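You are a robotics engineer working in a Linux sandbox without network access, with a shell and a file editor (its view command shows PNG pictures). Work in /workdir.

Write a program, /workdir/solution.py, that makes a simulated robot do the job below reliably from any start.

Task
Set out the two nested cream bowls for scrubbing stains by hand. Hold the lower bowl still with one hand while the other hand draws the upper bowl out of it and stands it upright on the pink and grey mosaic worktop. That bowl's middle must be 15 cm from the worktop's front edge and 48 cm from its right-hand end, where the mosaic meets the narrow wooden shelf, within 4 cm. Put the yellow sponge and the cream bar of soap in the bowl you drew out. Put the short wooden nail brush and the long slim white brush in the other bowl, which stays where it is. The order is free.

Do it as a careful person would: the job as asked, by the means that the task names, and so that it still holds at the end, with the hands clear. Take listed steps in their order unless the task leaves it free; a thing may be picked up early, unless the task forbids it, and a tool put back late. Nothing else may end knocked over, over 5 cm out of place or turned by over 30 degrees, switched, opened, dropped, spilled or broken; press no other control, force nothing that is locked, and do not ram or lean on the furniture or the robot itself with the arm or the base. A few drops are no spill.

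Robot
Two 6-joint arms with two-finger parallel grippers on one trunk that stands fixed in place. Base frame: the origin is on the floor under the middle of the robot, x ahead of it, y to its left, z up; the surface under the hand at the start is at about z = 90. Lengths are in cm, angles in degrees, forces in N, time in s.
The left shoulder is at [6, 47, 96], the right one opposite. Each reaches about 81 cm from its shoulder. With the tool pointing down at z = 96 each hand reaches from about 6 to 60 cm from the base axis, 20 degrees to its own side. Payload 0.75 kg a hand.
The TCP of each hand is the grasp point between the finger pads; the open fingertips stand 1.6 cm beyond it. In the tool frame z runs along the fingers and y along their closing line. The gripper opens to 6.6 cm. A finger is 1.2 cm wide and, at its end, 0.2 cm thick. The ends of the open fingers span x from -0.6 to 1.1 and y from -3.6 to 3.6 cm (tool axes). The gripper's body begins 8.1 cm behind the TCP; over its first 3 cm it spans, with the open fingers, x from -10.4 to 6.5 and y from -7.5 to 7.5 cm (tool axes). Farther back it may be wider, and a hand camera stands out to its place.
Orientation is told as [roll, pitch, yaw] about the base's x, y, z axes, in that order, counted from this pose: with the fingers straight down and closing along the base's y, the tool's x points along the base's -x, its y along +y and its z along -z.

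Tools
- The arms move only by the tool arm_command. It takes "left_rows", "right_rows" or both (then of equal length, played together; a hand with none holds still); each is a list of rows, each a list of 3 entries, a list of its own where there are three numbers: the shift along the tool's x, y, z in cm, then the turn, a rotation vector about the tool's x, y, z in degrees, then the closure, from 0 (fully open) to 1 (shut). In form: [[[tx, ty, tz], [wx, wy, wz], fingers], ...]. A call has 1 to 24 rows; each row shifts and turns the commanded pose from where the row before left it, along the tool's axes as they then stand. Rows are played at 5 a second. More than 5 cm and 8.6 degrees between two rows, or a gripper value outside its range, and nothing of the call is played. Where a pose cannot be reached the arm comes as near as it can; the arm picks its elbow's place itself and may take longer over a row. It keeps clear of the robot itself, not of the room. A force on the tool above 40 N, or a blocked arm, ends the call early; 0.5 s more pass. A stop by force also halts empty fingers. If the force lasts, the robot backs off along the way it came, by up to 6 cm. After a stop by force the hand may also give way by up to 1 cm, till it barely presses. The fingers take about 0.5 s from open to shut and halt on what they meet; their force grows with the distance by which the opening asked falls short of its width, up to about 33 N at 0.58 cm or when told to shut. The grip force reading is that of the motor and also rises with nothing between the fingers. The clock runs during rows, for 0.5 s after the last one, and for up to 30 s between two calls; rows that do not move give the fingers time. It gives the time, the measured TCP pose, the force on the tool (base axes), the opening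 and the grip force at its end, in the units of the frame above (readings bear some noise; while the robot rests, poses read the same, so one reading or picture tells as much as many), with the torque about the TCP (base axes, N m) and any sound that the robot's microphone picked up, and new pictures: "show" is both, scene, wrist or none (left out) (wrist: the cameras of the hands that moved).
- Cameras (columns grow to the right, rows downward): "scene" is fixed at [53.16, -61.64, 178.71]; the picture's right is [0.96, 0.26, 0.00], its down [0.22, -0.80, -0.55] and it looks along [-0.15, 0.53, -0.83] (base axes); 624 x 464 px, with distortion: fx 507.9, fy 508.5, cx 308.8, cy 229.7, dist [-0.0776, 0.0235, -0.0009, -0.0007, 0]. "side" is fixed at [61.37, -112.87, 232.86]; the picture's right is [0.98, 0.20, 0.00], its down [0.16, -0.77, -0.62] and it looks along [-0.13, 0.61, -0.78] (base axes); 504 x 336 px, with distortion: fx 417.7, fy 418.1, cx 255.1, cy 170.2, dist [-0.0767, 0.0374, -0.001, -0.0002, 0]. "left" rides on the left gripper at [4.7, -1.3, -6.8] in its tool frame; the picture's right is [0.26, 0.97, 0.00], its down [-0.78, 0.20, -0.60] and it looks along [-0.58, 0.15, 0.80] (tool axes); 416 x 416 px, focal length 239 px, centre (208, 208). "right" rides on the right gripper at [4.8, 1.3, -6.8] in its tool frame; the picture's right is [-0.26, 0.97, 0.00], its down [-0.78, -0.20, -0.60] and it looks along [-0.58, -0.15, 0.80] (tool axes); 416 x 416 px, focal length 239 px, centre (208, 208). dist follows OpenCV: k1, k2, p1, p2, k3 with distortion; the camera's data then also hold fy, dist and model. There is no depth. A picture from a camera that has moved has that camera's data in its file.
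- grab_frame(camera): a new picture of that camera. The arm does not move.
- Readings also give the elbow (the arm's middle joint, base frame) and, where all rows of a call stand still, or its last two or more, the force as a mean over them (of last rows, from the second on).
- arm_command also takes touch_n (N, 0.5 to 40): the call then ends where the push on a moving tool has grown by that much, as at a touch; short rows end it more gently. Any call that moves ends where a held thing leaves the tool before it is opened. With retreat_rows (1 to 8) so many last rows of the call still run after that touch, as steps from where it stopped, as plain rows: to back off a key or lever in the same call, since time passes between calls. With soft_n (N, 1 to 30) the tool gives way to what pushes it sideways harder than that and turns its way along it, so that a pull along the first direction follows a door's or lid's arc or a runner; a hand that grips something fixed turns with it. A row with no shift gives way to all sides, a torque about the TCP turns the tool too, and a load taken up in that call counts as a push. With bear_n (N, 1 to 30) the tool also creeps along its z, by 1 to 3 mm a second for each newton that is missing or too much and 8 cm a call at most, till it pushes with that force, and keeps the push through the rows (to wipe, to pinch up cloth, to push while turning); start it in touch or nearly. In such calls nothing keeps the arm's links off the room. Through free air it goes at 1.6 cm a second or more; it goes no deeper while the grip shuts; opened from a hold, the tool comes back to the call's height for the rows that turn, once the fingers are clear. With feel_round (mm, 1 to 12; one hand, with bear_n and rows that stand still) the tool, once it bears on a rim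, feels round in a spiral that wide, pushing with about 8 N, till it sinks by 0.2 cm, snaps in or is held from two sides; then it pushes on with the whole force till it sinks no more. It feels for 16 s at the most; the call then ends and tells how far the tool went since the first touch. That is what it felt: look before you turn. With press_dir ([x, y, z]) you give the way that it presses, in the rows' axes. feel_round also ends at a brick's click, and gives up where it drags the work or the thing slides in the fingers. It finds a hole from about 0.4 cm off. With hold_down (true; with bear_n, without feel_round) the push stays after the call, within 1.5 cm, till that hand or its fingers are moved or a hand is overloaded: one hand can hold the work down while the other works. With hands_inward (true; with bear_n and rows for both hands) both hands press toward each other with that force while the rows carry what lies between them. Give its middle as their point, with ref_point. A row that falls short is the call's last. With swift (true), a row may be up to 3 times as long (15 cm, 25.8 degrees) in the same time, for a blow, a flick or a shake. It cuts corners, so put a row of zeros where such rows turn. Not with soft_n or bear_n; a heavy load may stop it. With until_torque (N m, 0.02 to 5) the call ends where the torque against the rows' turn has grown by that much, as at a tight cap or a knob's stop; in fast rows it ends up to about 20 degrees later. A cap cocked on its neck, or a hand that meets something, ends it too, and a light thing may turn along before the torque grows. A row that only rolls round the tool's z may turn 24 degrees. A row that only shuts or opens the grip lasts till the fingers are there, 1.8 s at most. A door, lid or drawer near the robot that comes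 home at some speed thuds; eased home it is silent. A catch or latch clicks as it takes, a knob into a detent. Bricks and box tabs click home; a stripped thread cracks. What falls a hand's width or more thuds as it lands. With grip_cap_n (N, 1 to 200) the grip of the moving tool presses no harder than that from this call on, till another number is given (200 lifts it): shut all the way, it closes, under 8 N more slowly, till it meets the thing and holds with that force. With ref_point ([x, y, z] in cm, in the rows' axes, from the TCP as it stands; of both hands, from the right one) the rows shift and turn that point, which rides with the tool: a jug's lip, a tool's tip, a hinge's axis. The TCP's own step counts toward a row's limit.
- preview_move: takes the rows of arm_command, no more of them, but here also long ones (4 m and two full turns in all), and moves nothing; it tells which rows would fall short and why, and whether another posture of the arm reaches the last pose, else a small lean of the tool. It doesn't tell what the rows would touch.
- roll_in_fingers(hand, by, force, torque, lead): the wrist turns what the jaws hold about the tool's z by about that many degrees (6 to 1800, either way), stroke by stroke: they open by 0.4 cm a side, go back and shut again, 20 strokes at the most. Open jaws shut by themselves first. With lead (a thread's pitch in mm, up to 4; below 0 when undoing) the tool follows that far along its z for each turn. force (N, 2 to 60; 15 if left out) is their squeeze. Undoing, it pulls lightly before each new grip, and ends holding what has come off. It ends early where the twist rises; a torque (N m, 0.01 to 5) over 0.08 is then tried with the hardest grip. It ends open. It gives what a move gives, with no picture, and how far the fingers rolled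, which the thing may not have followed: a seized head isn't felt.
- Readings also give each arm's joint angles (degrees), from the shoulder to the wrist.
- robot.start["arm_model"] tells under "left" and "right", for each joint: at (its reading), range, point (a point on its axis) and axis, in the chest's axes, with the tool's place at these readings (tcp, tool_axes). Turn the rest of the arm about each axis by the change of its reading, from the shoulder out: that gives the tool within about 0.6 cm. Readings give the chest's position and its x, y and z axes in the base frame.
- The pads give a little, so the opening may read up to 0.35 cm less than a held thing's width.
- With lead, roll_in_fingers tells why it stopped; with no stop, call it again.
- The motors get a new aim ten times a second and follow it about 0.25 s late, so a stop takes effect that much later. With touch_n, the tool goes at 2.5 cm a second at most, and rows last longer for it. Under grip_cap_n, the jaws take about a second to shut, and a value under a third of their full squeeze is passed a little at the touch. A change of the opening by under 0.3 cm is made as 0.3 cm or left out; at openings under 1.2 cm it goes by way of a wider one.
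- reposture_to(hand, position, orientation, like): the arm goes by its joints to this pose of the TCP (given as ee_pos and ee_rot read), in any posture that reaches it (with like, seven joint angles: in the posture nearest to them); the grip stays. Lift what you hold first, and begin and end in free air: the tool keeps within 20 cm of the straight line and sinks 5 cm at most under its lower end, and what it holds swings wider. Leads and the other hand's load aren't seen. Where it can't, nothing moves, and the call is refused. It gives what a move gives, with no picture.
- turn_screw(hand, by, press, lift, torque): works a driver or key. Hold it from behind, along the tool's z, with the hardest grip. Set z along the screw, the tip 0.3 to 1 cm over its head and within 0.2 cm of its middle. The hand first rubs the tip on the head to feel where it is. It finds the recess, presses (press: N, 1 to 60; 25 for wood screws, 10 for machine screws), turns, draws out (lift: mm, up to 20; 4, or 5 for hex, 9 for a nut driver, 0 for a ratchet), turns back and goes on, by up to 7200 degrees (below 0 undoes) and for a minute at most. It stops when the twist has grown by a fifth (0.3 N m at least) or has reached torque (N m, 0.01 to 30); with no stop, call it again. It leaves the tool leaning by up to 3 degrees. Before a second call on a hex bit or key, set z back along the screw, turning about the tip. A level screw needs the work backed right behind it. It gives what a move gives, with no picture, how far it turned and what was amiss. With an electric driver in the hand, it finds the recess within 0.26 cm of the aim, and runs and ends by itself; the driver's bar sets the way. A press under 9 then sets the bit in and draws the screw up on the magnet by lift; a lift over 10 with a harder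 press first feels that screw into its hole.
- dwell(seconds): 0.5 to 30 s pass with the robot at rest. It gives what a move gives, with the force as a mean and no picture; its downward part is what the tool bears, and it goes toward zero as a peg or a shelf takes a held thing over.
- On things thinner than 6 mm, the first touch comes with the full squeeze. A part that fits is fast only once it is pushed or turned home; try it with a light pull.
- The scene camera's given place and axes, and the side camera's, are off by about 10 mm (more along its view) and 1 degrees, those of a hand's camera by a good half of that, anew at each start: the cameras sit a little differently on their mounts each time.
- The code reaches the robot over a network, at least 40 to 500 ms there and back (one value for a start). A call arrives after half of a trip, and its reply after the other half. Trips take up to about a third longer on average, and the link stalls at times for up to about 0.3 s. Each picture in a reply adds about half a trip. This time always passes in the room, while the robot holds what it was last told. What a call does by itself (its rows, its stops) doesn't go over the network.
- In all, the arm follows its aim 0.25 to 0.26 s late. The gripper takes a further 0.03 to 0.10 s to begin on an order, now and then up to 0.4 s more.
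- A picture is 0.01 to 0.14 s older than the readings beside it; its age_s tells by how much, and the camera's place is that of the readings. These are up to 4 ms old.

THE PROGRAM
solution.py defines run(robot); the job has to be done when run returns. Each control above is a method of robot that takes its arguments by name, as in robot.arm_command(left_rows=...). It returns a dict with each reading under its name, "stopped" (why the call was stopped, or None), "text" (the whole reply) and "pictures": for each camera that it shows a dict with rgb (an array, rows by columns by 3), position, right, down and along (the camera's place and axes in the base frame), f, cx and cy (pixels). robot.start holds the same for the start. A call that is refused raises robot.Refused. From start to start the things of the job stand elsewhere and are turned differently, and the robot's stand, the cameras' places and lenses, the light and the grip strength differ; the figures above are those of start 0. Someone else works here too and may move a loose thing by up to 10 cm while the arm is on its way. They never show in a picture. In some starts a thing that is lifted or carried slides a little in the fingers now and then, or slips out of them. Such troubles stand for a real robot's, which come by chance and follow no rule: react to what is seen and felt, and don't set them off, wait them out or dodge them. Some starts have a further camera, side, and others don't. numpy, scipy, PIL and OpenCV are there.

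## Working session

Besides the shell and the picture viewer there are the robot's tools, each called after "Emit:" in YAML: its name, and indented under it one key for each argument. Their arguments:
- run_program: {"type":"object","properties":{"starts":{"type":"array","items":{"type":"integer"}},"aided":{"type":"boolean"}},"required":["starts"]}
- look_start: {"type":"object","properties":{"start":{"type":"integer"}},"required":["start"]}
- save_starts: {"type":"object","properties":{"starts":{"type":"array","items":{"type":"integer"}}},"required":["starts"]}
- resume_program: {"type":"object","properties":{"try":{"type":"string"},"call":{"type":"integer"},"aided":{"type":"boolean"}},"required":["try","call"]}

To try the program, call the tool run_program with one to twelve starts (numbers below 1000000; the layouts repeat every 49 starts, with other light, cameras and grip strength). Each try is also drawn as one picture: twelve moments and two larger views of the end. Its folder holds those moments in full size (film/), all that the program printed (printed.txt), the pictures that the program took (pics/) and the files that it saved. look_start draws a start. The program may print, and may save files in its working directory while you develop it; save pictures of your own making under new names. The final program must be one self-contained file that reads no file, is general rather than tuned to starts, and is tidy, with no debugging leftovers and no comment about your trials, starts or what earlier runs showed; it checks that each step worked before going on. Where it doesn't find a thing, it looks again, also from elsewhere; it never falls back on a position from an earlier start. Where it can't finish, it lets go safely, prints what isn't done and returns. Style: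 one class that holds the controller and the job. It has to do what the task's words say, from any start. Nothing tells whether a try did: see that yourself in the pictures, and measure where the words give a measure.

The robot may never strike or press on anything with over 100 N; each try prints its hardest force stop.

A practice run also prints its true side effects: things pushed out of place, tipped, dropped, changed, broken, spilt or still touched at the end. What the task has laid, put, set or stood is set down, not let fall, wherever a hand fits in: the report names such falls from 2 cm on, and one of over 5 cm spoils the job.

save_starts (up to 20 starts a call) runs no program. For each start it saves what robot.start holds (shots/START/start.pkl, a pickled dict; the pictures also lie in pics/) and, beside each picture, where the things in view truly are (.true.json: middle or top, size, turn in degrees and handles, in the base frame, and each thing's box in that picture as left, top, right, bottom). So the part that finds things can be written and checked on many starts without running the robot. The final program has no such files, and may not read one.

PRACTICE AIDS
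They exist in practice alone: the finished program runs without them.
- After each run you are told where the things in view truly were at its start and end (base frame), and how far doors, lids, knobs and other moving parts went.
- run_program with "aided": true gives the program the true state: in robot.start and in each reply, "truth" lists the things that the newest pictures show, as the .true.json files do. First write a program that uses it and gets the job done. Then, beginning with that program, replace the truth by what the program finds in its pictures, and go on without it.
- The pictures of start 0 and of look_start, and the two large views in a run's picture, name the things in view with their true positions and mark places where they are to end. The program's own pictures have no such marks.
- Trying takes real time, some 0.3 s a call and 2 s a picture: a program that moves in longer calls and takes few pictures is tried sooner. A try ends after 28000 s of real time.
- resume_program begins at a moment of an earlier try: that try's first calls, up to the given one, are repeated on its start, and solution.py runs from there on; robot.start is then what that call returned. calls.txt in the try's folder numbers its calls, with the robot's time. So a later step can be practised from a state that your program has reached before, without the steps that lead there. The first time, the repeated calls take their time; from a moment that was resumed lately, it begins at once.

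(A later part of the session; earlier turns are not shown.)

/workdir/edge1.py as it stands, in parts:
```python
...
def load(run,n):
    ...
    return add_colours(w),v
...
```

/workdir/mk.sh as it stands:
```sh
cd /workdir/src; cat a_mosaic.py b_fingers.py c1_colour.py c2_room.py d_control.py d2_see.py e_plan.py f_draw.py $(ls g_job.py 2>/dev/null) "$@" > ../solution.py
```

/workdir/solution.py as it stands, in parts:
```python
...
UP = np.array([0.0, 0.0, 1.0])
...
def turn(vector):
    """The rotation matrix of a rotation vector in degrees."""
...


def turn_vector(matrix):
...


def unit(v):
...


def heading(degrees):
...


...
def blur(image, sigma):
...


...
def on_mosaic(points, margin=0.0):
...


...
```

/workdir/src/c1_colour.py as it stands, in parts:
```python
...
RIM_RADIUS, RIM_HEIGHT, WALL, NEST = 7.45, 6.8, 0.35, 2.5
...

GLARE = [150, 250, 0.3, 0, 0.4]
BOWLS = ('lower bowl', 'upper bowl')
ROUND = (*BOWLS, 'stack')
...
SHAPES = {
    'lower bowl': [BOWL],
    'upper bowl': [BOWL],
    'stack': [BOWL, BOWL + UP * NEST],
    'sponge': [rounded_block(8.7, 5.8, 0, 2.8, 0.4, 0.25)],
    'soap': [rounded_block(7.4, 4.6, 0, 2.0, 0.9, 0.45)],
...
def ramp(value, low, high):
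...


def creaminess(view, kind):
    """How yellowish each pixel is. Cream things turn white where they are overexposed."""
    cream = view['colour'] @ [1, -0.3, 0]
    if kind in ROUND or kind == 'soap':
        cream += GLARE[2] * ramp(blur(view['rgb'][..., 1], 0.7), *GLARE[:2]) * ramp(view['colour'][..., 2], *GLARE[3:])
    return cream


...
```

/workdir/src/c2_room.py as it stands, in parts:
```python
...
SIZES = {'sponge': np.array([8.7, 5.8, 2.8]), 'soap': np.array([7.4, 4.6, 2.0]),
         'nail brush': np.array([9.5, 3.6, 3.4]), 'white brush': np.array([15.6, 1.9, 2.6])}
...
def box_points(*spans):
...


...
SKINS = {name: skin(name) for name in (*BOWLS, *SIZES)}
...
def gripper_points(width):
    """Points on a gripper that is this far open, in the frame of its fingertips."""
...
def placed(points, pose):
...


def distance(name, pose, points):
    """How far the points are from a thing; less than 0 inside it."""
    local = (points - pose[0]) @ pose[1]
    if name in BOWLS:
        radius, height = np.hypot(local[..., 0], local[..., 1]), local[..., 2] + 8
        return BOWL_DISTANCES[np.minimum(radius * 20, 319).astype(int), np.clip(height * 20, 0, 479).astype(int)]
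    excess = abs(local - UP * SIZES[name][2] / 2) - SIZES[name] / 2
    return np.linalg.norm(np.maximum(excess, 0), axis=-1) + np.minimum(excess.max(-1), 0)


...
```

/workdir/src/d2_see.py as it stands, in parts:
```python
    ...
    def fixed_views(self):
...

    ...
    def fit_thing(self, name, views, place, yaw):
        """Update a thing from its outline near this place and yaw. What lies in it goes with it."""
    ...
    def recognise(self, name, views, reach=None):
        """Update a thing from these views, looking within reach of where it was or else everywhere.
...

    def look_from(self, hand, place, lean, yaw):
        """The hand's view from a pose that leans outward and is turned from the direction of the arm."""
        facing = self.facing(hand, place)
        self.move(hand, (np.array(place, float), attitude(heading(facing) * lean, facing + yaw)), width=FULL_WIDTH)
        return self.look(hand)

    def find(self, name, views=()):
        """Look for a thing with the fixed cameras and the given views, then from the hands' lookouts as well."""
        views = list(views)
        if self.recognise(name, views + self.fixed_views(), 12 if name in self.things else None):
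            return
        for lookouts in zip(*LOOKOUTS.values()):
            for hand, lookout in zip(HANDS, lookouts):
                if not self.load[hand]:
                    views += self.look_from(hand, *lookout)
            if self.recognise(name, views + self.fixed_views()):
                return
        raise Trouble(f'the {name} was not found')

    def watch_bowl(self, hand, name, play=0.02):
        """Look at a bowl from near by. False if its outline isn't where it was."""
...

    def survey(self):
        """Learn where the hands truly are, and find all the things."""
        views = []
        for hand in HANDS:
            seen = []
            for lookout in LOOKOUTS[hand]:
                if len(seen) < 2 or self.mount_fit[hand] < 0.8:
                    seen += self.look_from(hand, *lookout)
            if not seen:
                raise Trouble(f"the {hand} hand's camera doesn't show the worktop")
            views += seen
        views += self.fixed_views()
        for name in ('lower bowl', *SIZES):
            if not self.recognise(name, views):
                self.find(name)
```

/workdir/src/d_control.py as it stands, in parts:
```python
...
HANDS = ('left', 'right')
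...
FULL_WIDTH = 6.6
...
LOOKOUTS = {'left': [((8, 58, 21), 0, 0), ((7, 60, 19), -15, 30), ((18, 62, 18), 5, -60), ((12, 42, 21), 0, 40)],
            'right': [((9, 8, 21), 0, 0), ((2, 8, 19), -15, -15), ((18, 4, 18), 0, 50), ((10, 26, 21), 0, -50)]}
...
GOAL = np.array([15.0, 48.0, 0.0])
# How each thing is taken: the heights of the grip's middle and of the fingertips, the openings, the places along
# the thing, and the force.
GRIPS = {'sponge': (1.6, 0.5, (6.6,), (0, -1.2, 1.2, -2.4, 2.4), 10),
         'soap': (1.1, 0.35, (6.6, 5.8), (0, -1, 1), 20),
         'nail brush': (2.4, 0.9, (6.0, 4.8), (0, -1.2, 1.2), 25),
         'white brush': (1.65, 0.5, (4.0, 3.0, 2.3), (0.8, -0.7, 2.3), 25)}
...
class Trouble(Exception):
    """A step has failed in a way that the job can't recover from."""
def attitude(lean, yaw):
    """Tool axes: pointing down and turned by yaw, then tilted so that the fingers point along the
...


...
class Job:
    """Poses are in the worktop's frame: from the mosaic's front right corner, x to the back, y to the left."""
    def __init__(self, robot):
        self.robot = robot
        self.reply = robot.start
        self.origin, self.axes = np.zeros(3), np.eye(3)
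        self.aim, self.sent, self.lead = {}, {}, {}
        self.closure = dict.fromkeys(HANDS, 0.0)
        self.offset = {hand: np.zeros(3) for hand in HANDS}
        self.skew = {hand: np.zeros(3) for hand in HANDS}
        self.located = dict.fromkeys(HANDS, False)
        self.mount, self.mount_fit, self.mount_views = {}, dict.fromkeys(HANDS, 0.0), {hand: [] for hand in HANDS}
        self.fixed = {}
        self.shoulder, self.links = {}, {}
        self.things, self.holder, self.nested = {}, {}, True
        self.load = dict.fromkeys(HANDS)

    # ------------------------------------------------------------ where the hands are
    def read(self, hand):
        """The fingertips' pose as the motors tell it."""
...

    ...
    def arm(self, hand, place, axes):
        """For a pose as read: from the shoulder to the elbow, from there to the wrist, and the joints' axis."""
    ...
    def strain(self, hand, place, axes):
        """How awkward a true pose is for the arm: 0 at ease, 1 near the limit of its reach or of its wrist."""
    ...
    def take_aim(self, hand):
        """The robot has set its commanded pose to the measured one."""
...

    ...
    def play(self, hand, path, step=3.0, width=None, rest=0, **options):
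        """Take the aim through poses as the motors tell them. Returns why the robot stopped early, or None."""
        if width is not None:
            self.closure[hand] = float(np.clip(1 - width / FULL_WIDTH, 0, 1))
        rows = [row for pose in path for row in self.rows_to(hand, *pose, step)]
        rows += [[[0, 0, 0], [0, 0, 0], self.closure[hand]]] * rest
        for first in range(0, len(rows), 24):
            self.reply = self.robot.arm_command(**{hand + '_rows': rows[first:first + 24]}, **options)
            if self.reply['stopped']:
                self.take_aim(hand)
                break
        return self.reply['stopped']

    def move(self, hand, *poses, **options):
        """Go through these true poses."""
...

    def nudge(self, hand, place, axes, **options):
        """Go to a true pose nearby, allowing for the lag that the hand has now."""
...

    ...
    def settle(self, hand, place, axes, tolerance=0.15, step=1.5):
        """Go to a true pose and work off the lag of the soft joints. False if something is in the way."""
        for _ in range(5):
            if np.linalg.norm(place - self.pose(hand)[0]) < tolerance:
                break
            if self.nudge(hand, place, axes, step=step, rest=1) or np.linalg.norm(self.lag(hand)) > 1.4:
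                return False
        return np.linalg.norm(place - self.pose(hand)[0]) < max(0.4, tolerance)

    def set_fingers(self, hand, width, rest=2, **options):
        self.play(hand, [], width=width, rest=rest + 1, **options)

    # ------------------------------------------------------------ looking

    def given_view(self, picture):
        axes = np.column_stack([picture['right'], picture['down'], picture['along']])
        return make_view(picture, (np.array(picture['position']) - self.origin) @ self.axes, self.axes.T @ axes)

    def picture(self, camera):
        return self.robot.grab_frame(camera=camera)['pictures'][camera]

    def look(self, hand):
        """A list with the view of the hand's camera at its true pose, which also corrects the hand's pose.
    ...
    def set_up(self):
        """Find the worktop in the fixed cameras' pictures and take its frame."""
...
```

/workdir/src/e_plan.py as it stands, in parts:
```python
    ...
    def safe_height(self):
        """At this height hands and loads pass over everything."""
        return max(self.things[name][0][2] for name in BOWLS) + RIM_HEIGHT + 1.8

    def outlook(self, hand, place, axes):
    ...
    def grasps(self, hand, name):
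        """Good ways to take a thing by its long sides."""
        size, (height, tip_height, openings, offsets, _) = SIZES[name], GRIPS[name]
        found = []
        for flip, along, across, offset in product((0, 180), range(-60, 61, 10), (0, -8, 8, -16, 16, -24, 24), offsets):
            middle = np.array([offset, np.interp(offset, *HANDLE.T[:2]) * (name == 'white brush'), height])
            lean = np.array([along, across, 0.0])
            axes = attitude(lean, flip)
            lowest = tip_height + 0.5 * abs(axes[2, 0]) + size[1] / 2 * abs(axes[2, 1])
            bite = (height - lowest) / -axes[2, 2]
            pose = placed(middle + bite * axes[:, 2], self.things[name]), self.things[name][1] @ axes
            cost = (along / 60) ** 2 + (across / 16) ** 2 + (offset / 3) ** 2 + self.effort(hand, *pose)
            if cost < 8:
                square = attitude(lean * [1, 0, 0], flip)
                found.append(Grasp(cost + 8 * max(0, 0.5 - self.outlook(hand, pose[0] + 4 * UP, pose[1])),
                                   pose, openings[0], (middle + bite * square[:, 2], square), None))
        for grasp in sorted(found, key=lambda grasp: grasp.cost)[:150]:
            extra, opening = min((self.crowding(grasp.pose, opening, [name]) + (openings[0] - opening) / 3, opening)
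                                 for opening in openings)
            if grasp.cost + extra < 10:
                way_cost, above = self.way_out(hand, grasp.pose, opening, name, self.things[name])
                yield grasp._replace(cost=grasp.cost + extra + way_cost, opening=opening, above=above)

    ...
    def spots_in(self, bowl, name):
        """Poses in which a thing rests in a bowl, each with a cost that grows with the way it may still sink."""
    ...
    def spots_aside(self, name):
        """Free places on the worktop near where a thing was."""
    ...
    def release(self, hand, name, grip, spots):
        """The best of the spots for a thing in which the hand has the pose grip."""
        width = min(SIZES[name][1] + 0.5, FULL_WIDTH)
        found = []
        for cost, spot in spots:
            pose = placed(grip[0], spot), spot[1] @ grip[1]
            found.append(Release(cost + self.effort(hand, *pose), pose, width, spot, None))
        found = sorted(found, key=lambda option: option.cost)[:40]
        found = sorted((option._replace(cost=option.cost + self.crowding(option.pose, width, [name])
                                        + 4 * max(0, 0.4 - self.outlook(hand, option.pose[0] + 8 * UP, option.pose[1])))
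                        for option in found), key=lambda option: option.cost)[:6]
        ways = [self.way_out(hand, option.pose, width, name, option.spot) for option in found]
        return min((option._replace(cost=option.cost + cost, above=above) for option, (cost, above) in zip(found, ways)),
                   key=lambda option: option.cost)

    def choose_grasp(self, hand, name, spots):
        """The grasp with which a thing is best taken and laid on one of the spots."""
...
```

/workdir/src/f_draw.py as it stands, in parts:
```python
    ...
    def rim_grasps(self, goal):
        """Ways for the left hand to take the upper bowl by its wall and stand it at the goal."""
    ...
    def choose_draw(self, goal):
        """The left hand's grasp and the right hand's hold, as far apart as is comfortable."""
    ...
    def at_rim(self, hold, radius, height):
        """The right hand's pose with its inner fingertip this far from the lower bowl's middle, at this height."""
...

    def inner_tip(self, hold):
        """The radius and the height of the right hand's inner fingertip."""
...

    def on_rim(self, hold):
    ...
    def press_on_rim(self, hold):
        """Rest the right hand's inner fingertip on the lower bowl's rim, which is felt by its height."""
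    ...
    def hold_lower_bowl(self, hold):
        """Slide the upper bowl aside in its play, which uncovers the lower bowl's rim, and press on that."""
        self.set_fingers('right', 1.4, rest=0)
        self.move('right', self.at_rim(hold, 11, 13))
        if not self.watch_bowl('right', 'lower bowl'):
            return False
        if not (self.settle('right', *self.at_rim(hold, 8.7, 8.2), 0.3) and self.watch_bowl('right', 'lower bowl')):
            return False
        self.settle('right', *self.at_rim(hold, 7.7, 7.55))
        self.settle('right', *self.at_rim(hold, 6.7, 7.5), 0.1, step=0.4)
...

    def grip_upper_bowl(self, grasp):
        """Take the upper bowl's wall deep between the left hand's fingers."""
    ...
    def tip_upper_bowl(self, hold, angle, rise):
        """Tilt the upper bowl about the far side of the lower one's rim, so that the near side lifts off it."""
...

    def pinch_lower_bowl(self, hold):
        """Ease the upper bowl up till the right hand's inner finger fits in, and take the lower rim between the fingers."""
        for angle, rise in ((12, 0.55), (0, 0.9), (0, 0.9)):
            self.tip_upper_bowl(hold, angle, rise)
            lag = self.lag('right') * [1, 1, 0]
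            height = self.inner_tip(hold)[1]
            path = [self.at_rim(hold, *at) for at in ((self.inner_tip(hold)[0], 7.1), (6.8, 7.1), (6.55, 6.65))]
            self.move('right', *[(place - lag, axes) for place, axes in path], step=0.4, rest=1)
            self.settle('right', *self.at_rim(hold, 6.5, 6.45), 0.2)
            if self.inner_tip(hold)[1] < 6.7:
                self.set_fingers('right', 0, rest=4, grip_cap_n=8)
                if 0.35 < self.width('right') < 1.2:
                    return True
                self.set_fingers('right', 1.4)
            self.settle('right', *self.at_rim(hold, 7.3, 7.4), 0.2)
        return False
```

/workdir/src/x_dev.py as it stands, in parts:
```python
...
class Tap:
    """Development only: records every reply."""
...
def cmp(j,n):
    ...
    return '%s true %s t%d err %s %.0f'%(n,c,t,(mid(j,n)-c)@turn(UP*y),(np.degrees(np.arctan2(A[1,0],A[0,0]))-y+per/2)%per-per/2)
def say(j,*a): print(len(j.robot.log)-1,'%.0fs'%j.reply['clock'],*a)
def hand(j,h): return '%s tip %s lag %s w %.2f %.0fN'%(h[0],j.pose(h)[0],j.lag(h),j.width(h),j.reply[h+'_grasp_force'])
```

```bash
cd /workdir && python - <<'E'
def sub(f,a,b):
    s=open('src/'+f).read(); assert s.count(a)==1,(f,a,s.count(a)); open('src/'+f,'w').write(s.replace(a,b))
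sub('c1_colour.py',"GLARE = [150, 250, 0.3, 0, 0.4]\n","")
sub('c1_colour.py',"GLARE[2] * ramp(blur(view['rgb'][..., 1], 0.7), *GLARE[:2]) * ramp(view['colour'][..., 2], *GLARE[3:])","0.3 * ramp(blur(view['rgb'][..., 1], 0.7), 140, 250) * ramp(view['colour'][..., 2], 0, 0.45)")
sub('c2_room.py',"""def distance(name, pose, points):""","""def composed(pose, local):
    \"\"\"A pose that is given in the frame of another one.\"\"\"
    return placed(local[0], pose), pose[1] @ local[1]


def inverse(pose):
    return -pose[0] @ pose[1], pose[1].T


def between(start, end, length):
    \"\"\"The pose that lies this far from start on the straight way to end.\"\"\"
    return start[0] + length * unit(end[0] - start[0]), start[1]


def distance(name, pose, points):""")
sub('d_control.py',"""            if self.reply['stopped']:
                self.take_aim(hand)
                break
        return self.reply['stopped']
""","""            stopped = bool(self.reply['stopped']) or 'out of reach' in self.reply['text']
            if stopped:
                self.take_aim(hand)
                break
        if self.grip[hand]:
            self.things[self.load[hand]] = composed(self.pose(hand), inverse(self.grip[hand]))
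        return not stopped
""")
sub('d_control.py',"Take the aim through poses as the motors tell them. Returns why the robot stopped early, or None.","Take the aim through poses as the motors tell them. False if the robot stopped early.")
sub('d_control.py',"if self.nudge(hand, place, axes, step=step, rest=1) or np.linalg.norm","if not self.nudge(hand, place, axes, step=step, rest=1) or np.linalg.norm")
sub('d_control.py',"        self.load = dict.fromkeys(HANDS)\n","        self.load, self.grip = dict.fromkeys(HANDS), dict.fromkeys(HANDS)\n")
sub('d_control.py',"""    # ------------------------------------------------------------ looking
""","""    def withdraw(self, hand, back=0.0):
        \"\"\"Draw the fingers back along their length, and rise to the safe height.\"\"\"
        place, axes = self.pose(hand)
        place = place - back * axes[:, 2]
        rise = self.safe_height() - placed(gripper_points(FULL_WIDTH), (place, axes))[:, 2].min()
        if back or rise > 0.8:
            self.move(hand, (place, axes), (place + max(rise, 0) * UP, axes), step=1.5)

    def park(self, hand, lookout=None):
        \"\"\"Go to a lookout, or as near to it as is comfortable.\"\"\"
        place, lean, yaw = lookout or LOOKOUTS[hand][0]
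        facing = self.facing(hand, np.array(place))
        for back in range(0, 16):
            pose = place - back * heading(facing), attitude(heading(facing) * (lean + 2 * back), facing + yaw)
            if self.strain(hand, *pose) < 0.7:
                break
        self.withdraw(hand)
        self.move(hand, pose, width=FULL_WIDTH)

    # ------------------------------------------------------------ looking
""")
sub('d_control.py',"""# How each thing is taken""","""# Which hand brings each thing to which bowl, in this order.
ERRANDS = {'soap': ('left', 'upper bowl'), 'sponge': ('left', 'upper bowl'),
           'nail brush': ('right', 'lower bowl'), 'white brush': ('right', 'lower bowl')}
# How each thing is taken""")
sub('d2_see.py',"""    def look_from(self, hand, place, lean, yaw):
        \"\"\"The hand's view from a pose that leans outward and is turned from the direction of the arm.\"\"\"
        facing = self.facing(hand, place)
        self.move(hand, (np.array(place, float), attitude(heading(facing) * lean, facing + yaw)), width=FULL_WIDTH)
        return self.look(hand)
""","""    def look_from(self, hand, lookout):
        self.park(hand, lookout)
        return self.look(hand)
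""")
s=open('src/d2_see.py').read().replace("self.look_from(hand, *lookout)","self.look_from(hand, lookout)"); open('src/d2_see.py','w').write(s)
sub('d2_see.py',"""    def survey(self):""","""    def watch(self, hand, name):
        \"\"\"Look at a loose thing from near by, and at its neighbours. False if it isn't where it was.\"\"\"
        was, was_axes = self.things[name]
        near = self.look(hand)
        views = near + self.fixed_views()
        if not self.recognise(name, views, 12):
            self.find(name, near)
            return False
        place, axes = self.things[name]
        if near:
            self.fit_thing(name, near, place, turn_vector(axes)[2])
        place, axes = self.things[name]
        return np.linalg.norm(place - was) < 1.2 and axes[:, 0] @ was_axes[:, 0] > np.cos(np.radians(10))

    def survey(self):""")
sub('e_plan.py',"""        return max(self.things[name][0][2] for name in BOWLS) + RIM_HEIGHT + 1.8
""","""        return RIM_HEIGHT + NEST * self.nested + 2
""")
sub('e_plan.py',"pose = placed(middle + bite * axes[:, 2], self.things[name]), self.things[name][1] @ axes","pose = composed(self.things[name], (middle + bite * axes[:, 2], axes))")
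sub('e_plan.py',"pose = placed(grip[0], spot), spot[1] @ grip[1]","pose = composed(spot, grip)")
sub('f_draw.py',"""        self.set_fingers('right', 1.4, rest=0)
        self.move('right', self.at_rim(hold, 11, 13))
""","""        self.load['right'] = 'lower bowl'
        self.set_fingers('right', 1.4)
        self.move('right', self.at_rim(hold, 11, 13))
""")
s=open('src/f_draw.py').read()
s=s[:s.index("    def pinch_lower_bowl")]+'''    def pinch_lower_bowl(self, hold):
        """Ease the upper bowl up till the right hand's inner finger fits in, and take the lower rim between the
        fingers. If that fails, the upper bowl is let down again."""
        self.look('right')
        if not (self.on_rim(hold) or self.watch_bowl('right', 'lower bowl', 0.1) and self.press_on_rim(hold)):
            return False
        start = self.pose('left')
        for angle, rise in ((12, 1.3), (0, 0.7), (0, 0.7)):
            self.tip_upper_bowl(hold, angle, rise)
            if self.width('left') < 0.15:
                return False
            lag = self.lag('right') * [1, 1, 0]
            path = [self.at_rim(hold, *at) for at in ((self.inner_tip(hold)[0], 7.05), (6.8, 7.05), (6.55, 6.6))]
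            self.move('right', *[(place - lag, axes) for place, axes in path], step=0.4, rest=1)
            self.settle('right', *self.at_rim(hold, 6.52, 6.55), 0.17)
            if self.inner_tip(hold)[1] < 6.72:
                self.set_fingers('right', 0, rest=4, grip_cap_n=6)
                if 0.3 < self.width('right') < 1.2:
                    return True
                self.set_fingers('right', 1.4)
            self.settle('right', *self.at_rim(hold, 7.3, 7.4), 0.2)
        self.withdraw('right', 3)
        self.move('left', start, step=0.4)
        return False

    def choose_goal(self):
        """The place for the upper bowl: near the goal, with room for the fingers at the things around it."""
        others = [placed(SKINS[name], pose) for name, pose in self.things.items()
                  if 'upper bowl' not in (name, self.holder.get(name))]
        places = GOAL + box_points(*[np.arange(-12, 12.1, 0.4)] * 2, [0])
        places = places[on_mosaic(places, -5)]
        room = cKDTree(np.vstack(others)[:, :2]).query(places[:, :2])[0] - RIM_RADIUS
        off = np.linalg.norm(places - GOAL, axis=1)
        cost = off ** 2 / 4 + 3 * np.maximum(off - 1.8, 0) + np.maximum(3.5 - room, 0) ** 2 / 2 + 1000 * (room < 0.2)
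        return places[cost.argmin()]

    def carry_bowl(self, grasp):
        """Lift the upper bowl clear and stand it at the goal. The hand tilts against the bowl's droop."""
        tip, axes = grasp.grip
        against = np.cross(UP, unit(tip * [1, 1, 0]))

        def over(place, height, droop=5.0):
            return place * [1, 1, 0] + tip + height * UP, turn(against * droop) @ axes

        def went(*poses, step):
            return self.move('left', *poses, step=step) and self.width('left') > 0.15

        start = self.things['upper bowl'][0]
        height = RIM_HEIGHT + 2.2 if self.nested else 4.5
        self.load['left'], self.grip['left'] = 'upper bowl', over(np.zeros(3), 0)
        if not went(over(start, height), step=0.4):
            return
        self.nested = False
        views = self.fixed_views()
        for name in ('sponge', 'soap'):
            if name not in self.holder:
                self.recognise(name, views, 12)
        goal = self.choose_goal()
        if went(over(goal, height), over(goal, 4), step=1.5):
            self.look('left')
            if self.settle('left', *over(goal, 1.5), 0.3, step=0.8):
                self.settle('left', *over(goal, 0, 2.5), 0.15, step=0.4)

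    def find_bowls(self):
        """Find the bowls, whether they are nested or apart."""
        views = []
        for lookouts in zip(*LOOKOUTS.values()):
            views += self.look_from('left', lookouts[0]) + self.look_from('right', lookouts[1])
            seen = views + self.fixed_views()
            self.nested = True
            if self.recognise('lower bowl', seen, 12):
                return
            self.nested = False
            del self.things['upper bowl']
            if self.recognise('lower bowl', seen, 12) and self.recognise('upper bowl', seen):
                return
        raise Trouble('the bowls were not found standing upright')

    def move_upper_bowl(self):
        """One attempt to bring the upper bowl to the goal, with the lower one held while they are nested."""
        goal = self.choose_goal()
        if self.nested:
            grasp, *hold = self.choose_draw(goal)
            taken = self.hold_lower_bowl(hold) and self.grip_upper_bowl(grasp) and self.pinch_lower_bowl(hold)
        else:
            grasp = min(self.rim_grasps(goal), key=lambda option: option.cost)
            taken = self.grip_upper_bowl(grasp)
        if taken:
            self.carry_bowl(grasp)
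        for hand, width in (('left', grasp.opening), ('right', 1.6)):
            if self.width(hand) < FULL_WIDTH - 1:
                self.let_go(hand, width)
                self.withdraw(hand, 4)
        self.find_bowls()
'''
open('src/f_draw.py','w').write(s)
open('src/g_job.py','w').write('''
    # ------------------------------------------------------------ the loose things

    def let_go(self, hand, width):
        self.load[hand] = self.grip[hand] = None
        self.set_fingers(hand, width, rest=3)

    def holding(self, hand):
        return self.width(hand) > 0.45 * SIZES[self.load[hand]][1] - 0.3

    def take(self, hand, name, spots):
        """One attempt to pick a thing up in a way that suits the spots. False if it has moved or got away."""
        grasp = self.choose_grasp(hand, name, spots)
        if grasp is None:
            raise Trouble(f'there is no way to take the {name}')
        planned = inverse(self.things[name])
        at, above = composed(planned, grasp.pose), composed(planned, grasp.above)

        def approach(length):
            return composed(self.things[name], between(at, above, length))

        place, axes = grasp.above
        self.withdraw(hand)
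        aside = place + 3 * unit(axes[:, 0] * [1, 1, 0]) * (self.strain(hand, place + 3 * axes[:, 0], axes) < 0.8)
        self.move(hand, (aside, axes), width=FULL_WIDTH)
        if not self.watch(hand, name):
            return False
        self.move(hand, composed(self.things[name], above), approach(4), width=grasp.opening, step=1.5)
        if not (self.settle(hand, *approach(3.5), 0.3) and self.watch(hand, name)):
            return False
        if self.settle(hand, *approach(2.8), 0.15) and self.settle(hand, *approach(0), 0.2, step=0.7):
            self.set_fingers(hand, 0, rest=5, grip_cap_n=GRIPS[name][4])
            self.load[hand] = name
            if self.holding(hand):
                way = approach(2), composed(self.things[name], above)
                self.grip[hand] = grasp.grip
                self.move(hand, *way, step=1.2)
                if self.holding(hand):
                    return True
            self.let_go(hand, grasp.opening)
        return False

    def lay(self, hand, name, spots, bowl=None):
        """Set the thing in the hand down on the best of the spots. False if it got away."""
        release = self.release(hand, name, self.grip[hand], spots())
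        self.move(hand, release.above, step=2)
        if bowl and self.holding(hand):
            if not self.watch_bowl(hand, bowl):
                self.find(bowl)
            release = self.release(hand, name, self.grip[hand], spots())
            self.move(hand, release.above, step=2)
        if self.holding(hand):
            self.move(hand, between(release.pose, release.above, 3), step=1.2)
            self.settle(hand, *between(release.pose, release.above, 2.4), 0.2, step=0.7)
            free = self.lag(hand)
            for length in np.arange(2.0, -0.1, -0.4):
                if not self.holding(hand) or np.linalg.norm(self.lag(hand) - free) > 0.45:
                    break
                self.nudge(hand, *between(release.pose, release.above, length), step=0.4)
        laid = self.holding(hand)
        self.let_go(hand, release.opening)
        if laid:
            self.move(hand, release.above, step=1.2)
        return laid

    def bring(self, name, bowl=None):
        """Put a thing into a bowl, or else out of the way."""
        hand = ERRANDS[name][0]

        def spots():
            return self.spots_in(bowl, name) if bowl else self.spots_aside(name)

        for _ in range(6):
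            if self.take(hand, name, spots()) and self.lay(hand, name, spots, bowl):
                if bowl:
                    self.holder[name] = bowl
                return
            self.withdraw(hand)
            place, axes = self.things[name]
            self.things[name] = place * [1, 1, 0], turn(UP * turn_vector(axes)[2])
            self.find(name, self.look(hand))
        raise Trouble(f'the {name} could not be moved')

    # ------------------------------------------------------------ the job

    def bowl_stands(self):
        return not self.nested and np.linalg.norm(self.things['upper bowl'][0] - GOAL) < 3.2

    def stand_upper_bowl(self):
        for _ in range(6):
            if self.bowl_stands():
                return
            if np.linalg.norm(self.choose_goal() - GOAL) > 2.8:
                loose = [name for name in SIZES if name not in self.holder]
                self.bring(min(loose, key=lambda name: distance(name, self.things[name], GOAL)))
            self.move_upper_bowl()

    def work(self):
        self.set_up()
        self.survey()
        self.stand_upper_bowl()
        for name, (hand, bowl) in ERRANDS.items():
            self.bring(name, bowl)
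            self.look_from(hand, LOOKOUTS[hand][0])
        self.fixed_views()
''')
s=open('src/x_dev.py').read()
s=s[:s.index('def say(')]+'''OUT=[]
def say(j,*a): OUT.append(' '.join(map(str,(len(j.robot.log)-1,'%.0fs'%j.reply['clock'],*a))))
def hand(j,h): return '%s %s lag %s w %.2f'%(h[0],j.pose(h)[0],j.lag(h),j.width(h))
def trace(j,name):
    old=getattr(j,name)
    def f(*a,**k):
        r=old(*a,**k); names=[x for x in a if isinstance(x,str)]
        hs=[x for x in names if x in HANDS] or (HANDS if name.endswith(('_bowl','_rim')) else [])
        ns=[x for x in names if x in SHAPES]
        if name=='let_go': ns=[]
        if name.endswith('_bowl') and not ns or name=='find_bowls': ns=BOWLS
        if name=='survey': ns=list(j.things)
        say(j,name,*names,r if isinstance(r,(bool,np.bool_)) else '',*[hand(j,h) for h in hs],*['\\n      '+cmp(j,n) for n in ns]); return r
    setattr(j,name,f)
def run(robot):
    j=Job(Tap(robot))
    for n in 'survey hold_lower_bowl grip_upper_bowl tip_upper_bowl pinch_lower_bowl carry_bowl find_bowls let_go watch watch_bowl take lay find'.split(): trace(j,n)
    try: go(j)
    except Exception:
        import traceback; OUT.append(traceback.format_exc()); print(OUT[-1][-400:])
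    finally:
        for i,(n,k,r) in enumerate(j.robot.log):
            if r.get('stopped') or 'out of reach' in r.get('text',''): OUT.append('STOP %d %s %s'%(i,r.get('stopped'),[l[:150] for l in r['text'].split('\\n') if 'out of reach' in l]))
        pickle.dump(j.robot.log,open('log.pkl','wb')); open('dev.txt','w').write('\\n'.join(OUT)+'\\n')
def go(j): j.work()
'''
open('src/x_dev.py','w').write(s)
E
sh mk.sh x_dev.py; python -c "import ast;ast.parse(open('solution.py').read())"; python -m pyflakes solution.py 2>&1 | head
```

```text
python3.13: No module named pyflakes
```

Emit:
run_program:
  starts: [0,4]
  aided: true

```text
start 0: the program ran to its end; ended at 513 s after 372 calls; force stops 0; side effects: none; picture: runs/014_start0/film.png
truly, at the start (base frame, cm): cereal bowl middle [37.7, -6.0, 93.4], turned -90.0 degrees; cereal bowl middle [37.7, -6.0, 95.9], turned -108.0 degrees; mosaic worktop top [49.0, -1.0, 90.0], turned -90.0 degrees; nail brush middle [38.6, -30.1, 91.7], turned 24.0 degrees; stain brush middle [47.8, -24.6, 91.3], turned 177.0 degrees; sponge middle [51.0, 11.5, 91.4]; soap bar middle [34.7, 30.9, 91.0], turned 67.0 degrees; tap spout middle [70.5, 54.1, 114.8], turned to 0.0 degrees (shut 0.0, open 40.0)
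truly, at the end (base frame, cm): cereal bowl middle [37.3, -5.6, 93.4], turned -86.0 degrees; cereal bowl middle [37.5, 13.5, 93.4], turned -109.0 degrees; mosaic worktop top [49.0, -1.0, 90.0], turned -90.0 degrees; nail brush middle [38.6, -30.1, 91.7], turned 24.0 degrees; stain brush middle [47.8, -24.6, 91.3], turned 177.0 degrees; sponge middle [51.0, 11.5, 91.4]; soap bar middle [37.8, -5.6, 92.8], turned 48.0 degrees
truly, parts that move: tap spout turns from 0 (shut) to 40 (open) degrees: 0 at the start, 0 to 0 on the way, 0 at the end; tap lever turns from 0 (shut) to 90 (open) degrees: 0 at the start, 0 to 0 on the way, 0 at the end
e 1580, in f
    r=old(*a,**k); names=[x for x in a if isinstance(x,str)]
  File "solution.py", line 1081, in watch
    self.find(name, near)
    ~~~~~~~~~^^^^^^^^^^^^
  File "solution.py", line 1580, in f
    r=old(*a,**k); names=[x for x in a if isinstance(x,str)]
  File "solution.py", line 1065, in find
    raise Trouble(f'the {name} was not found')
<run_path>.Trouble: the sponge was not found

start 4: the program ran to its end; ended at 174 s after 152 calls; force stops 0; side effects: none; picture: runs/014_start4/film.png
truly, at the start (base frame, cm): cereal bowl middle [42.4, -11.0, 93.4], turned -90.0 degrees; cereal bowl middle [42.4, -11.0, 95.9], turned -108.0 degrees; mosaic worktop top [54.0, -6.0, 90.0], turned -90.0 degrees; nail brush middle [58.6, -17.5, 91.7], turned -134.0 degrees; stain brush middle [49.3, -35.0, 91.3], turned -109.0 degrees; sponge middle [56.0, 6.5, 91.4]; soap bar middle [47.1, 24.2, 91.0], turned 59.0 degrees
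truly, at the end (base frame, cm): cereal bowl middle [42.3, -10.4, 93.4], turned -89.0 degrees; cereal bowl middle [42.8, 8.0, 93.4], turned -108.0 degrees; mosaic worktop top [54.0, -6.0, 90.0], turned -90.0 degrees; nail brush middle [58.6, -17.5, 91.7], turned -134.0 degrees; stain brush middle [49.3, -35.0, 91.3], turned -109.0 degrees; sponge middle [56.0, 6.5, 91.4]; soap bar middle [42.8, 8.0, 92.8], turned 30.0 degrees; ashtray middle [79.2, 29.9, 91.8], turned -90.0 degrees; tap spout middle [75.5, 49.1, 114.8], turned to 0.0 degrees (shut 0.0, open 40.0); soap box lid middle [70.5, -51.2, 90.4], turned -90.0 degrees
truly, parts that move: tap spout turns from 0 (shut) to 40 (open) degrees: 0 at the start, 0 to 0 on the way, 0 at the end
t):
  File "solution.py", line 1591, in run
    try: go(j)
         ~~^^^
  File "solution.py", line 1598, in go
    def go(j): j.work()
               ~~~~~~^^
  File "solution.py", line 1539, in work
    self.bring(name, bowl)
    ~~~~~~~~~~^^^^^^^^^^^^
  File "solution.py", line 1518, in bring
    raise Trouble(f'the {name} could not be moved')
<run_path>.Trouble: the sponge could not be moved
```

```bash
cd /workdir && cat runs/014_start0/dev.txt | cut -c1-200 | head -150
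```

```text
10 12s survey  
      lower true [14.7 29.   3.4] t0 err [-0.04 -0.   -0.  ] lean [0. 0.] 
      upper true [14.7 29.   5.9] t0 err [-0.02 -0.03 -0.  ] lean [0. 0.] 
      sponge true [28.  46.5  1.4] t0 err [-0.38  0.09 -0.  ] -3 
      soap true [11.7 65.9  1. ] t0 err [ 0.1  -0.03  0.  ] 1 
      nail brush true [15.6  4.9  1.7] t0 err [-0.12 -0.01 -0.  ] 0 
      white brush true [24.8 10.4  1.3] t0 err [ 0.02 -0.05  0.  ] -0
13 19s watch_bowl right lower bowl True r [20.31 19.04 12.97] lag [-0.19 -0.19  0.32] w 1.35 
      lower true [14.7 29.   3.4] t0 err [-0.12 -0.   -0.  ] lean [0. 0.]
15 21s watch_bowl right lower bowl True r [19.26 21.03  7.84] lag [-0.   -0.17  0.42] w 1.35 
      lower true [14.7 29.   3.4] t0 err [-0.09  0.06 -0.  ] lean [0. 0.]
25 33s watch_bowl right lower bowl True r [18.49 22.3   7.09] lag [-0.14  0.15  0.59] w 1.35 
      lower true [14.7 29.   3.4] t0 err [-0.12  0.05 -0.  ] lean [0. 0.]
34 44s hold_lower_bowl True l [ 7.15 59.83 18.66] lag [ 0.19 -0.33 -0.25] w 6.60 r [18.59 22.29  6.25] lag [0.12 0.03 0.88] w 1.43 
      lower true [14.7 29.   3.4] t0 err [-0.12  0.05 -0.  ] lean [0. 0.] 
      upper true [14.5 29.3  5.9] t0 err [-0.11  0.09 -0.  ] lean [0. 0.]
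38 49s watch_bowl left upper bowl True l [10.45 35.9  10.5 ] lag [0.12 0.2  0.03] w 2.60 
      upper true [14.5 29.3  5.9] t1 err [-0.01 -0.03 -0.  ] lean [0. 0.]
45 59s grip_upper_bowl True l [10.87 35.18  7.46] lag [ 0.07  0.03 -0.41] w 0.31 r [18.48 22.37  6.21] lag [0.01 0.11 0.85] w 1.42 
      lower true [14.5 29.2  3.5] t1 err [ 0.08 -0.15 -0.1 ] lean [0. 0.] 
      upper true [14.3 29.5  5.9] t1 err [ 0.19 -0.23 -0.  ] lean [0. 0.]
47 62s tip_upper_bowl  l [10.72 35.49  7.83] lag [-0.01  0.21 -1.35] w 0.30 r [18.42 22.46  6.24] lag [-0.06  0.21  0.88] w 1.43 
      lower true [14.4 29.3  3.4] t1 err [ 0.18 -0.25 -0.  ] lean [0. 0.] 
      upper true [14.1 29.7  7.2] t6 err [ 0.39 -0.43 -1.3 ] lean [0. 0.]
52 70s pinch_lower_bowl True l [10.68 35.56  7.96] lag [-0.05  0.28 -1.22] w 0.30 r [18.16 23.24  6.39] lag [-0.2   0.37  0.68] w 0.45 
      lower true [14.4 29.3  3.4] t1 err [ 0.18 -0.25 -0.  ] lean [0. 0.] 
      upper true [14.1 29.8  7.3] t6 err [ 0.39 -0.53 -1.4 ] lean [0. 0.]
61 84s carry_bowl  l [11.08 53.99  5.02] lag [ 0.05  0.18 -0.56] w 0.30 r [18.32 23.09  6.29] lag [-0.03  0.22  0.58] w 0.44 
      lower true [14.6 29.2  3.5] t2 err [-0.02 -0.15 -0.1 ] lean [0. 0.] 
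      upper true [14.5 48.4  3.5] t2 err [ 0.1  -0.34 -0.32] lean [ 1.3 -2. ]
62 86s let_go left  l [11.08 53.96  5.03] lag [ 0.04  0.15 -0.55] w 2.60
64 90s let_go right  r [18.36 23.05  6.25] lag [0.01 0.18 0.54] w 1.62
71 98s find_bowls  
      lower true [14.5 29.3  3.4] t0 err [-0.11  0.03 -0.  ] lean [0. 0.] 
      upper true [14.5 48.5  3.4] t0 err [ -0.11 -19.17   2.5 ] lean [0. 0.]
74 108s watch_bowl right lower bowl True r [20.03 19.53 12.87] lag [-0.17 -0.03  0.26] w 1.50 
      lower true [14.5 29.3  3.4] t0 err [-0.18  0.08 -0.  ] lean [0. 0.]
77 111s watch_bowl right lower bowl True r [18.9  21.54  7.82] lag [-0.19 -0.13  0.69] w 1.50 
      lower true [14.5 29.3  3.4] t0 err [-0.17  0.11 -0.  ] lean [0. 0.]
85 120s watch_bowl right lower bowl True r [18.32 22.39  6.82] lag [-0.02  0.04  0.21] w 1.50 
      lower true [14.5 29.3  3.4] t0 err [-0.12  0.09 -0.  ] lean [0. 0.]
102 141s hold_lower_bowl True l [ 8.19 57.53 20.63] lag [ 0.13 -0.4  -0.4 ] w 6.60 r [18.33 22.5   6.18] lag [-0.11 -0.05  0.65] w 1.53 
      lower true [14.3 29.2  3.4] t0 err [ 0.08  0.19 -0.  ] lean [0. 0.] 
      upper true [14.5 48.5  3.4] t0 err [ -0.32 -18.76   2.5 ] lean [0. 0.]
105 146s watch_bowl left upper bowl True l [10.07 36.18 10.66] lag [-0.1   0.16 -0.22] w 2.60 
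      upper true [14.5 48.5  3.4] t0 err [ -0.68 -19.62   2.5 ] lean [0. 0.]
112 155s grip_upper_bowl False l [10.21 34.98  7.01] lag [-0.06  0.09 -0.62] w 2.60 r [18.39 22.41  6.1 ] lag [-0.05 -0.14  0.58] w 1.53 
      lower true [14.3 29.1  3.5] t2 err [ 0.08  0.29 -0.1 ] lean [0. 0.] 
      upper true [14.5 48.5  3.4] t0 err [ -0.68 -19.62   2.5 ] lean [0. 0.]
113 156s let_go left  l [10.2  34.98  7.06] lag [-0.07  0.09 -0.57] w 2.60
115 160s let_go right  r [18.35 22.41  6.12] lag [-0.09 -0.14  0.6 ] w 1.53
122 168s find_bowls  
      lower true [14.3 29.2  3.4] t0 err [-0.14 -0.   -0.  ] lean [0. 0.] 
      upper true [14.5 48.5  3.4] t0 err [ -0.34 -19.3    2.5 ] lean [0. 0.]
125 178s watch_bowl right lower bowl True r [19.92 19.2  12.85] lag [-0.12 -0.23  0.18] w 1.50 
      lower true [14.3 29.2  3.4] t0 err [-0.14  0.08 -0.  ] lean [0. 0.]
129 182s watch_bowl right lower bowl True r [18.72 21.22  7.74] lag [-0.02 -0.12  0.2 ] w 1.50 
      lower true [14.3 29.2  3.4] t0 err [-0.13  0.09 -0.  ] lean [0. 0.]
139 194s watch_bowl right lower bowl True r [18.15 22.4   6.8 ] lag [-0.01 -0.01  0.51] w 1.50 
      lower true [14.3 29.2  3.4] t0 err [-0.07  0.07 -0.  ] lean [0. 0.]
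143 199s hold_lower_bowl True l [ 7.76 58.41 21.07] lag [-0.36  0.18  0.08] w 6.60 r [18.19 22.4   6.21] lag [ 0.02 -0.18  0.69] w 1.52 
      lower true [14.3 29.2  3.4] t0 err [-0.07  0.07 -0.  ] lean [0. 0.] 
      upper true [14.5 48.5  3.4] t0 err [ -0.47 -18.89   2.5 ] lean [0. 0.]
146 204s watch_bowl left upper bowl True l [10.13 36.   10.67] lag [ 0.08  0.2  -0.01] w 2.60 
      upper true [14.5 48.5  3.4] t0 err [ -0.71 -19.27   2.5 ] lean [0. 0.]
155 216s grip_upper_bowl False l [10.32 35.25  7.68] lag [ 0.09  0.08 -0.37] w 0.00 r [18.21 22.4   6.17] lag [ 0.04 -0.18  0.65] w 1.53 
      lower true [14.3 29.2  3.4] t1 err [-0.07  0.07 -0.  ] lean [0. 0.] 
      upper true [14.5 48.5  3.4] t0 err [ -0.71 -19.27   2.5 ] lean [0. 0.]
156 218s let_go left  l [10.33 35.23  7.76] lag [ 0.1   0.06 -0.29] w 2.60
158 222s let_go right  r [18.2  22.44  6.2 ] lag [ 0.04 -0.15  0.67] w 1.52
165 230s find_bowls  
      lower true [14.3 29.3  3.4] t0 err [-0.11 -0.03 -0.  ] lean [0. 0.] 
      upper true [14.5 48.5  3.4] t0 err [ -0.31 -19.23   2.5 ] lean [0. 0.]
168 240s watch_bowl right lower bowl True r [19.74 19.5  13.  ] lag [-0.31  0.01  0.32] w 1.50 
      lower true [14.3 29.3  3.4] t0 err [-0.16  0.02 -0.  ] lean [0. 0.]
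170 242s watch_bowl right lower bowl True r [18.95 21.18  7.71] lag [-0.07 -0.1   0.38] w 1.50 
      lower true [14.3 29.3  3.4] t0 err [-0.19  0.05 -0.  ] lean [0. 0.]
179 252s watch_bowl right lower bowl True r [18.12 22.42  6.92] lag [-0.18 -0.06  0.44] w 1.50 
      lower true [14.3 29.3  3.4] t0 err [-0.11  0.02 -0.  ] lean [0. 0.]
187 262s hold_lower_bowl True l [ 7.96 58.23 21.24] lag [-0.14  0.02  0.26] w 6.60 r [18.09 22.47  6.27] lag [-0.14 -0.12  0.69] w 1.53 
      lower true [14.3 29.3  3.4] t0 err [-0.11  0.02 -0.  ] lean [0. 0.] 
      upper true [14.5 48.5  3.4] t0 err [ -0.51 -18.83   2.5 ] lean [0. 0.]
190 267s watch_bowl left upper bowl True l [10.07 36.16 10.84] lag [ 0.04  0.2  -0.04] w 2.60 
      upper true [14.5 48.5  3.4] t0 err [ -0.68 -19.15   2.5 ] lean [0. 0.]
197 277s grip_upper_bowl False l [10.22 35.46  7.33] lag [ 0.09  0.09 -0.51] w 0.00 r [18.16 22.51  6.26] lag [-0.07 -0.08  0.68] w 1.53 
      lower true [14.2 29.3  3.4] t0 err [-0.01  0.02 -0.  ] lean [0. 0.] 
      upper true [14.5 48.5  3.4] t0 err [ -0.68 -19.15   2.5 ] lean [0. 0.]
198 278s let_go left  l [10.16 35.49  7.39] lag [ 0.03  0.13 -0.45] w 2.60
200 282s let_go right  r [18.16 22.54  6.27] lag [-0.07 -0.05  0.69] w 1.52
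207 291s find_bowls  
      lower true [14.2 29.3  3.4] t0 err [-0.04 -0.03 -0.  ] lean [0. 0.] 
      upper true [14.5 48.5  3.4] t0 err [ -0.33 -19.23   2.5 ] lean [0. 0.]
210 300s watch_bowl right lower bowl True r [19.77 19.27 12.97] lag [-0.24 -0.14  0.27] w 1.50 
      lower true [14.2 29.3  3.4] t0 err [-0.12  0.02 -0.  ] lean [0. 0.]
212 302s watch_bowl right lower bowl True r [18.81 21.22  7.56] lag [-0.08 -0.28  0.18] w 1.50 
      lower true [14.2 29.3  3.4] t0 err [-0.1   0.05 -0.  ] lean [0. 0.]
223 315s watch_bowl right lower bowl True r [18.08 22.54  7.09] lag [-0.22  0.19  0.57] w 1.50 
      lower true [14.2 29.3  3.4] t0 err [-0.04  0.02 -0.  ] lean [0. 0.]
231 325s hold_lower_bowl True l [ 7.95 58.42 20.9 ] lag [-0.15  0.18 -0.04] w 6.60 r [18.21 22.51  6.28] lag [-0.16 -0.1   0.49] w 1.50 
      lower true [14.2 29.3  3.4] t0 err [-0.04  0.02 -0.  ] lean [0. 0.] 
      upper true [14.5 48.5  3.4] t0 err [ -0.54 -18.83   2.5 ] lean [0. 0.]
235 331s watch_bowl left upper bowl True l [ 9.86 36.05 10.4 ] lag [ 0.08  0.22 -0.22] w 2.60 
      upper true [14.5 48.5  3.4] t0 err [ -0.94 -19.52   2.5 ] lean [0. 0.]
242 341s grip_upper_bowl False l [ 9.95 35.01  7.16] lag [-0.03  0.27 -0.34] w 0.00 r [18.21 22.55  6.24] lag [-0.15 -0.06  0.44] w 1.53 
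      lower true [14.2 29.3  3.4] t0 err [-0.04  0.02 -0.  ] lean [0. 0.] 
      upper true [14.5 48.5  3.4] t0 err [ -0.94 -19.52   2.5 ] lean [0. 0.]
243 343s let_go left  l [ 9.94 35.1   7.19] lag [-0.04  0.36 -0.31] w 2.60
245 346s let_go right  r [18.21 22.58  6.25] lag [-0.15 -0.03  0.45] w 1.52
252 354s find_bowls  
      lower true [14.2 29.3  3.4] t0 err [-0.06  0.01 -0.  ] lean [0. 0.] 
      upper true [14.5 48.5  3.4] t0 err [ -0.35 -19.19   2.5 ] lean [0. 0.]
255 364s watch_bowl right lower bowl True r [19.66 19.52 12.97] lag [-0.39 -0.06  0.31] w 1.50 
      lower true [14.2 29.3  3.4] t0 err [-0.1   0.05 -0.  ] lean [0. 0.]
258 367s watch_bowl right lower bowl True r [18.61 21.41  7.4 ] lag [-0.08 -0.09  0.14] w 1.50 
      lower true [14.2 29.3  3.4] t0 err [-0.12  0.07 -0.  ] lean [0. 0.]
268 379s watch_bowl right lower bowl True r [18.13 22.52  6.89] lag [-0.18 -0.01 -0.01] w 1.50 
      lower true [14.2 29.3  3.4] t0 err [-0.04  0.06 -0.  ] lean [0. 0.]
277 390s hold_lower_bowl True l [ 7.98 58.16 21.04] lag [-0.13 -0.02  0.12] w 6.60 r [18.13 22.57  6.22] lag [-0.04  0.04  0.7 ] w 1.53 
      lower true [14.2 29.3  3.4] t1 err [-0.04  0.06 -0.  ] lean [0. 0.] 
      upper true [14.5 48.5  3.4] t0 err [ -0.54 -18.79   2.5 ] lean [0. 0.]
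280 395s watch_bowl left upper bowl True l [ 9.98 36.13 10.57] lag [ 0.14  0.18 -0.12] w 2.60 
      upper true [14.5 48.5  3.4] t0 err [ -0.78 -19.44   2.5 ] lean [0. 0.]
287 404s grip_upper_bowl False l [10.2  35.24  7.41] lag [-0.05  0.03 -0.43] w 0.00 r [17.98 22.51  6.27] lag [-0.19 -0.03  0.75] w 1.52 
      lower true [14.3 29.4  3.4] t0 err [-0.14 -0.04 -0.  ] lean [0. 0.] 
      upper true [14.5 48.5  3.4] t0 err [ -0.78 -19.44   2.5 ] lean [0. 0.]
288 406s let_go left  l [10.2  35.28  7.4 ] lag [-0.05  0.08 -0.44] w 2.60
290 409s let_go right  r [17.98 22.48  6.27] lag [-0.18 -0.05  0.75] w 1.52
297 418s find_bowls  
      lower true [14.3 29.3  3.4] t0 err [-0.06  0.03 -0.  ] lean [0. 0.] 
      upper true [14.5 48.5  3.4] t0 err [ -0.25 -19.17   2.5 ] lean [0. 0.]
301 423s watch left soap False l [12.59 69.86 11.6 ] lag [ 0.03 -0.12 -0.07] w 6.60 
      soap true [11.7 65.9  1. ] t0 err [0.03 0.2  0.  ] -1
301 423s take left soap False l [12.59 69.86 11.6 ] lag [ 0.03 -0.12 -0.07] w 6.60 
      soap true [11.7 65.9  1. ] t0 err [0.03 0.2  0.  ] -1
304 423s find soap  
      soap true [11.7 65.9  1. ] t0 err [0.03 0.15 0.  ] -1
308 430s watch left soap True l [ 9.46 66.66 11.58] lag [ 0.57 -0.13 -0.77] w 6.60 
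      soap true [11.7 65.9  1. ] t0 err [0.05 0.15 0.  ] 0
313 435s watch left soap True l [11.69 65.69  4.24] lag [-0.14  0.21  0.83] w 6.60 
      soap true [11.7 65.9  1. ] t0 err [0.09 0.1  0.  ] 0
319 448s take left soap True l [11.82 65.7  10.75] lag [ 0.17 -0.07 -1.38] w 4.69 
      soap true [12.1 65.8 11. ] t2 err [ 0.31  0.17 -0.08] -2
321 452s watch_bowl left upper bowl False l [12.8  31.33 12.09] lag [-0.06  0.17 -0.08] w 4.69 
      upper true [14.5 48.5  3.4] t0 err [ -0.25 -19.17   2.5 ] lean [0. 0.]
323 452s find upper bowl  
      upper true [14.5 48.5  3.4] t0 err [ -0.02 -19.32   2.5 ] lean [0. 0.]
333 466s let_go left  l [14.59 29.16  4.23] lag [-0.07  0.22 -0.44] w 5.08
334 468s lay left soap upper bowl True l [12.71 31.06 11.65] lag [ 0.09  0.02 -0.48] w 5.08 
      soap true [14.8 29.4  2.8] t6 err [0.1  0.34 1.83] -3 
      upper true [14.5 48.5  3.4] t0 err [ -0.02 -19.32   2.5 ] lean [0. 0.]
```

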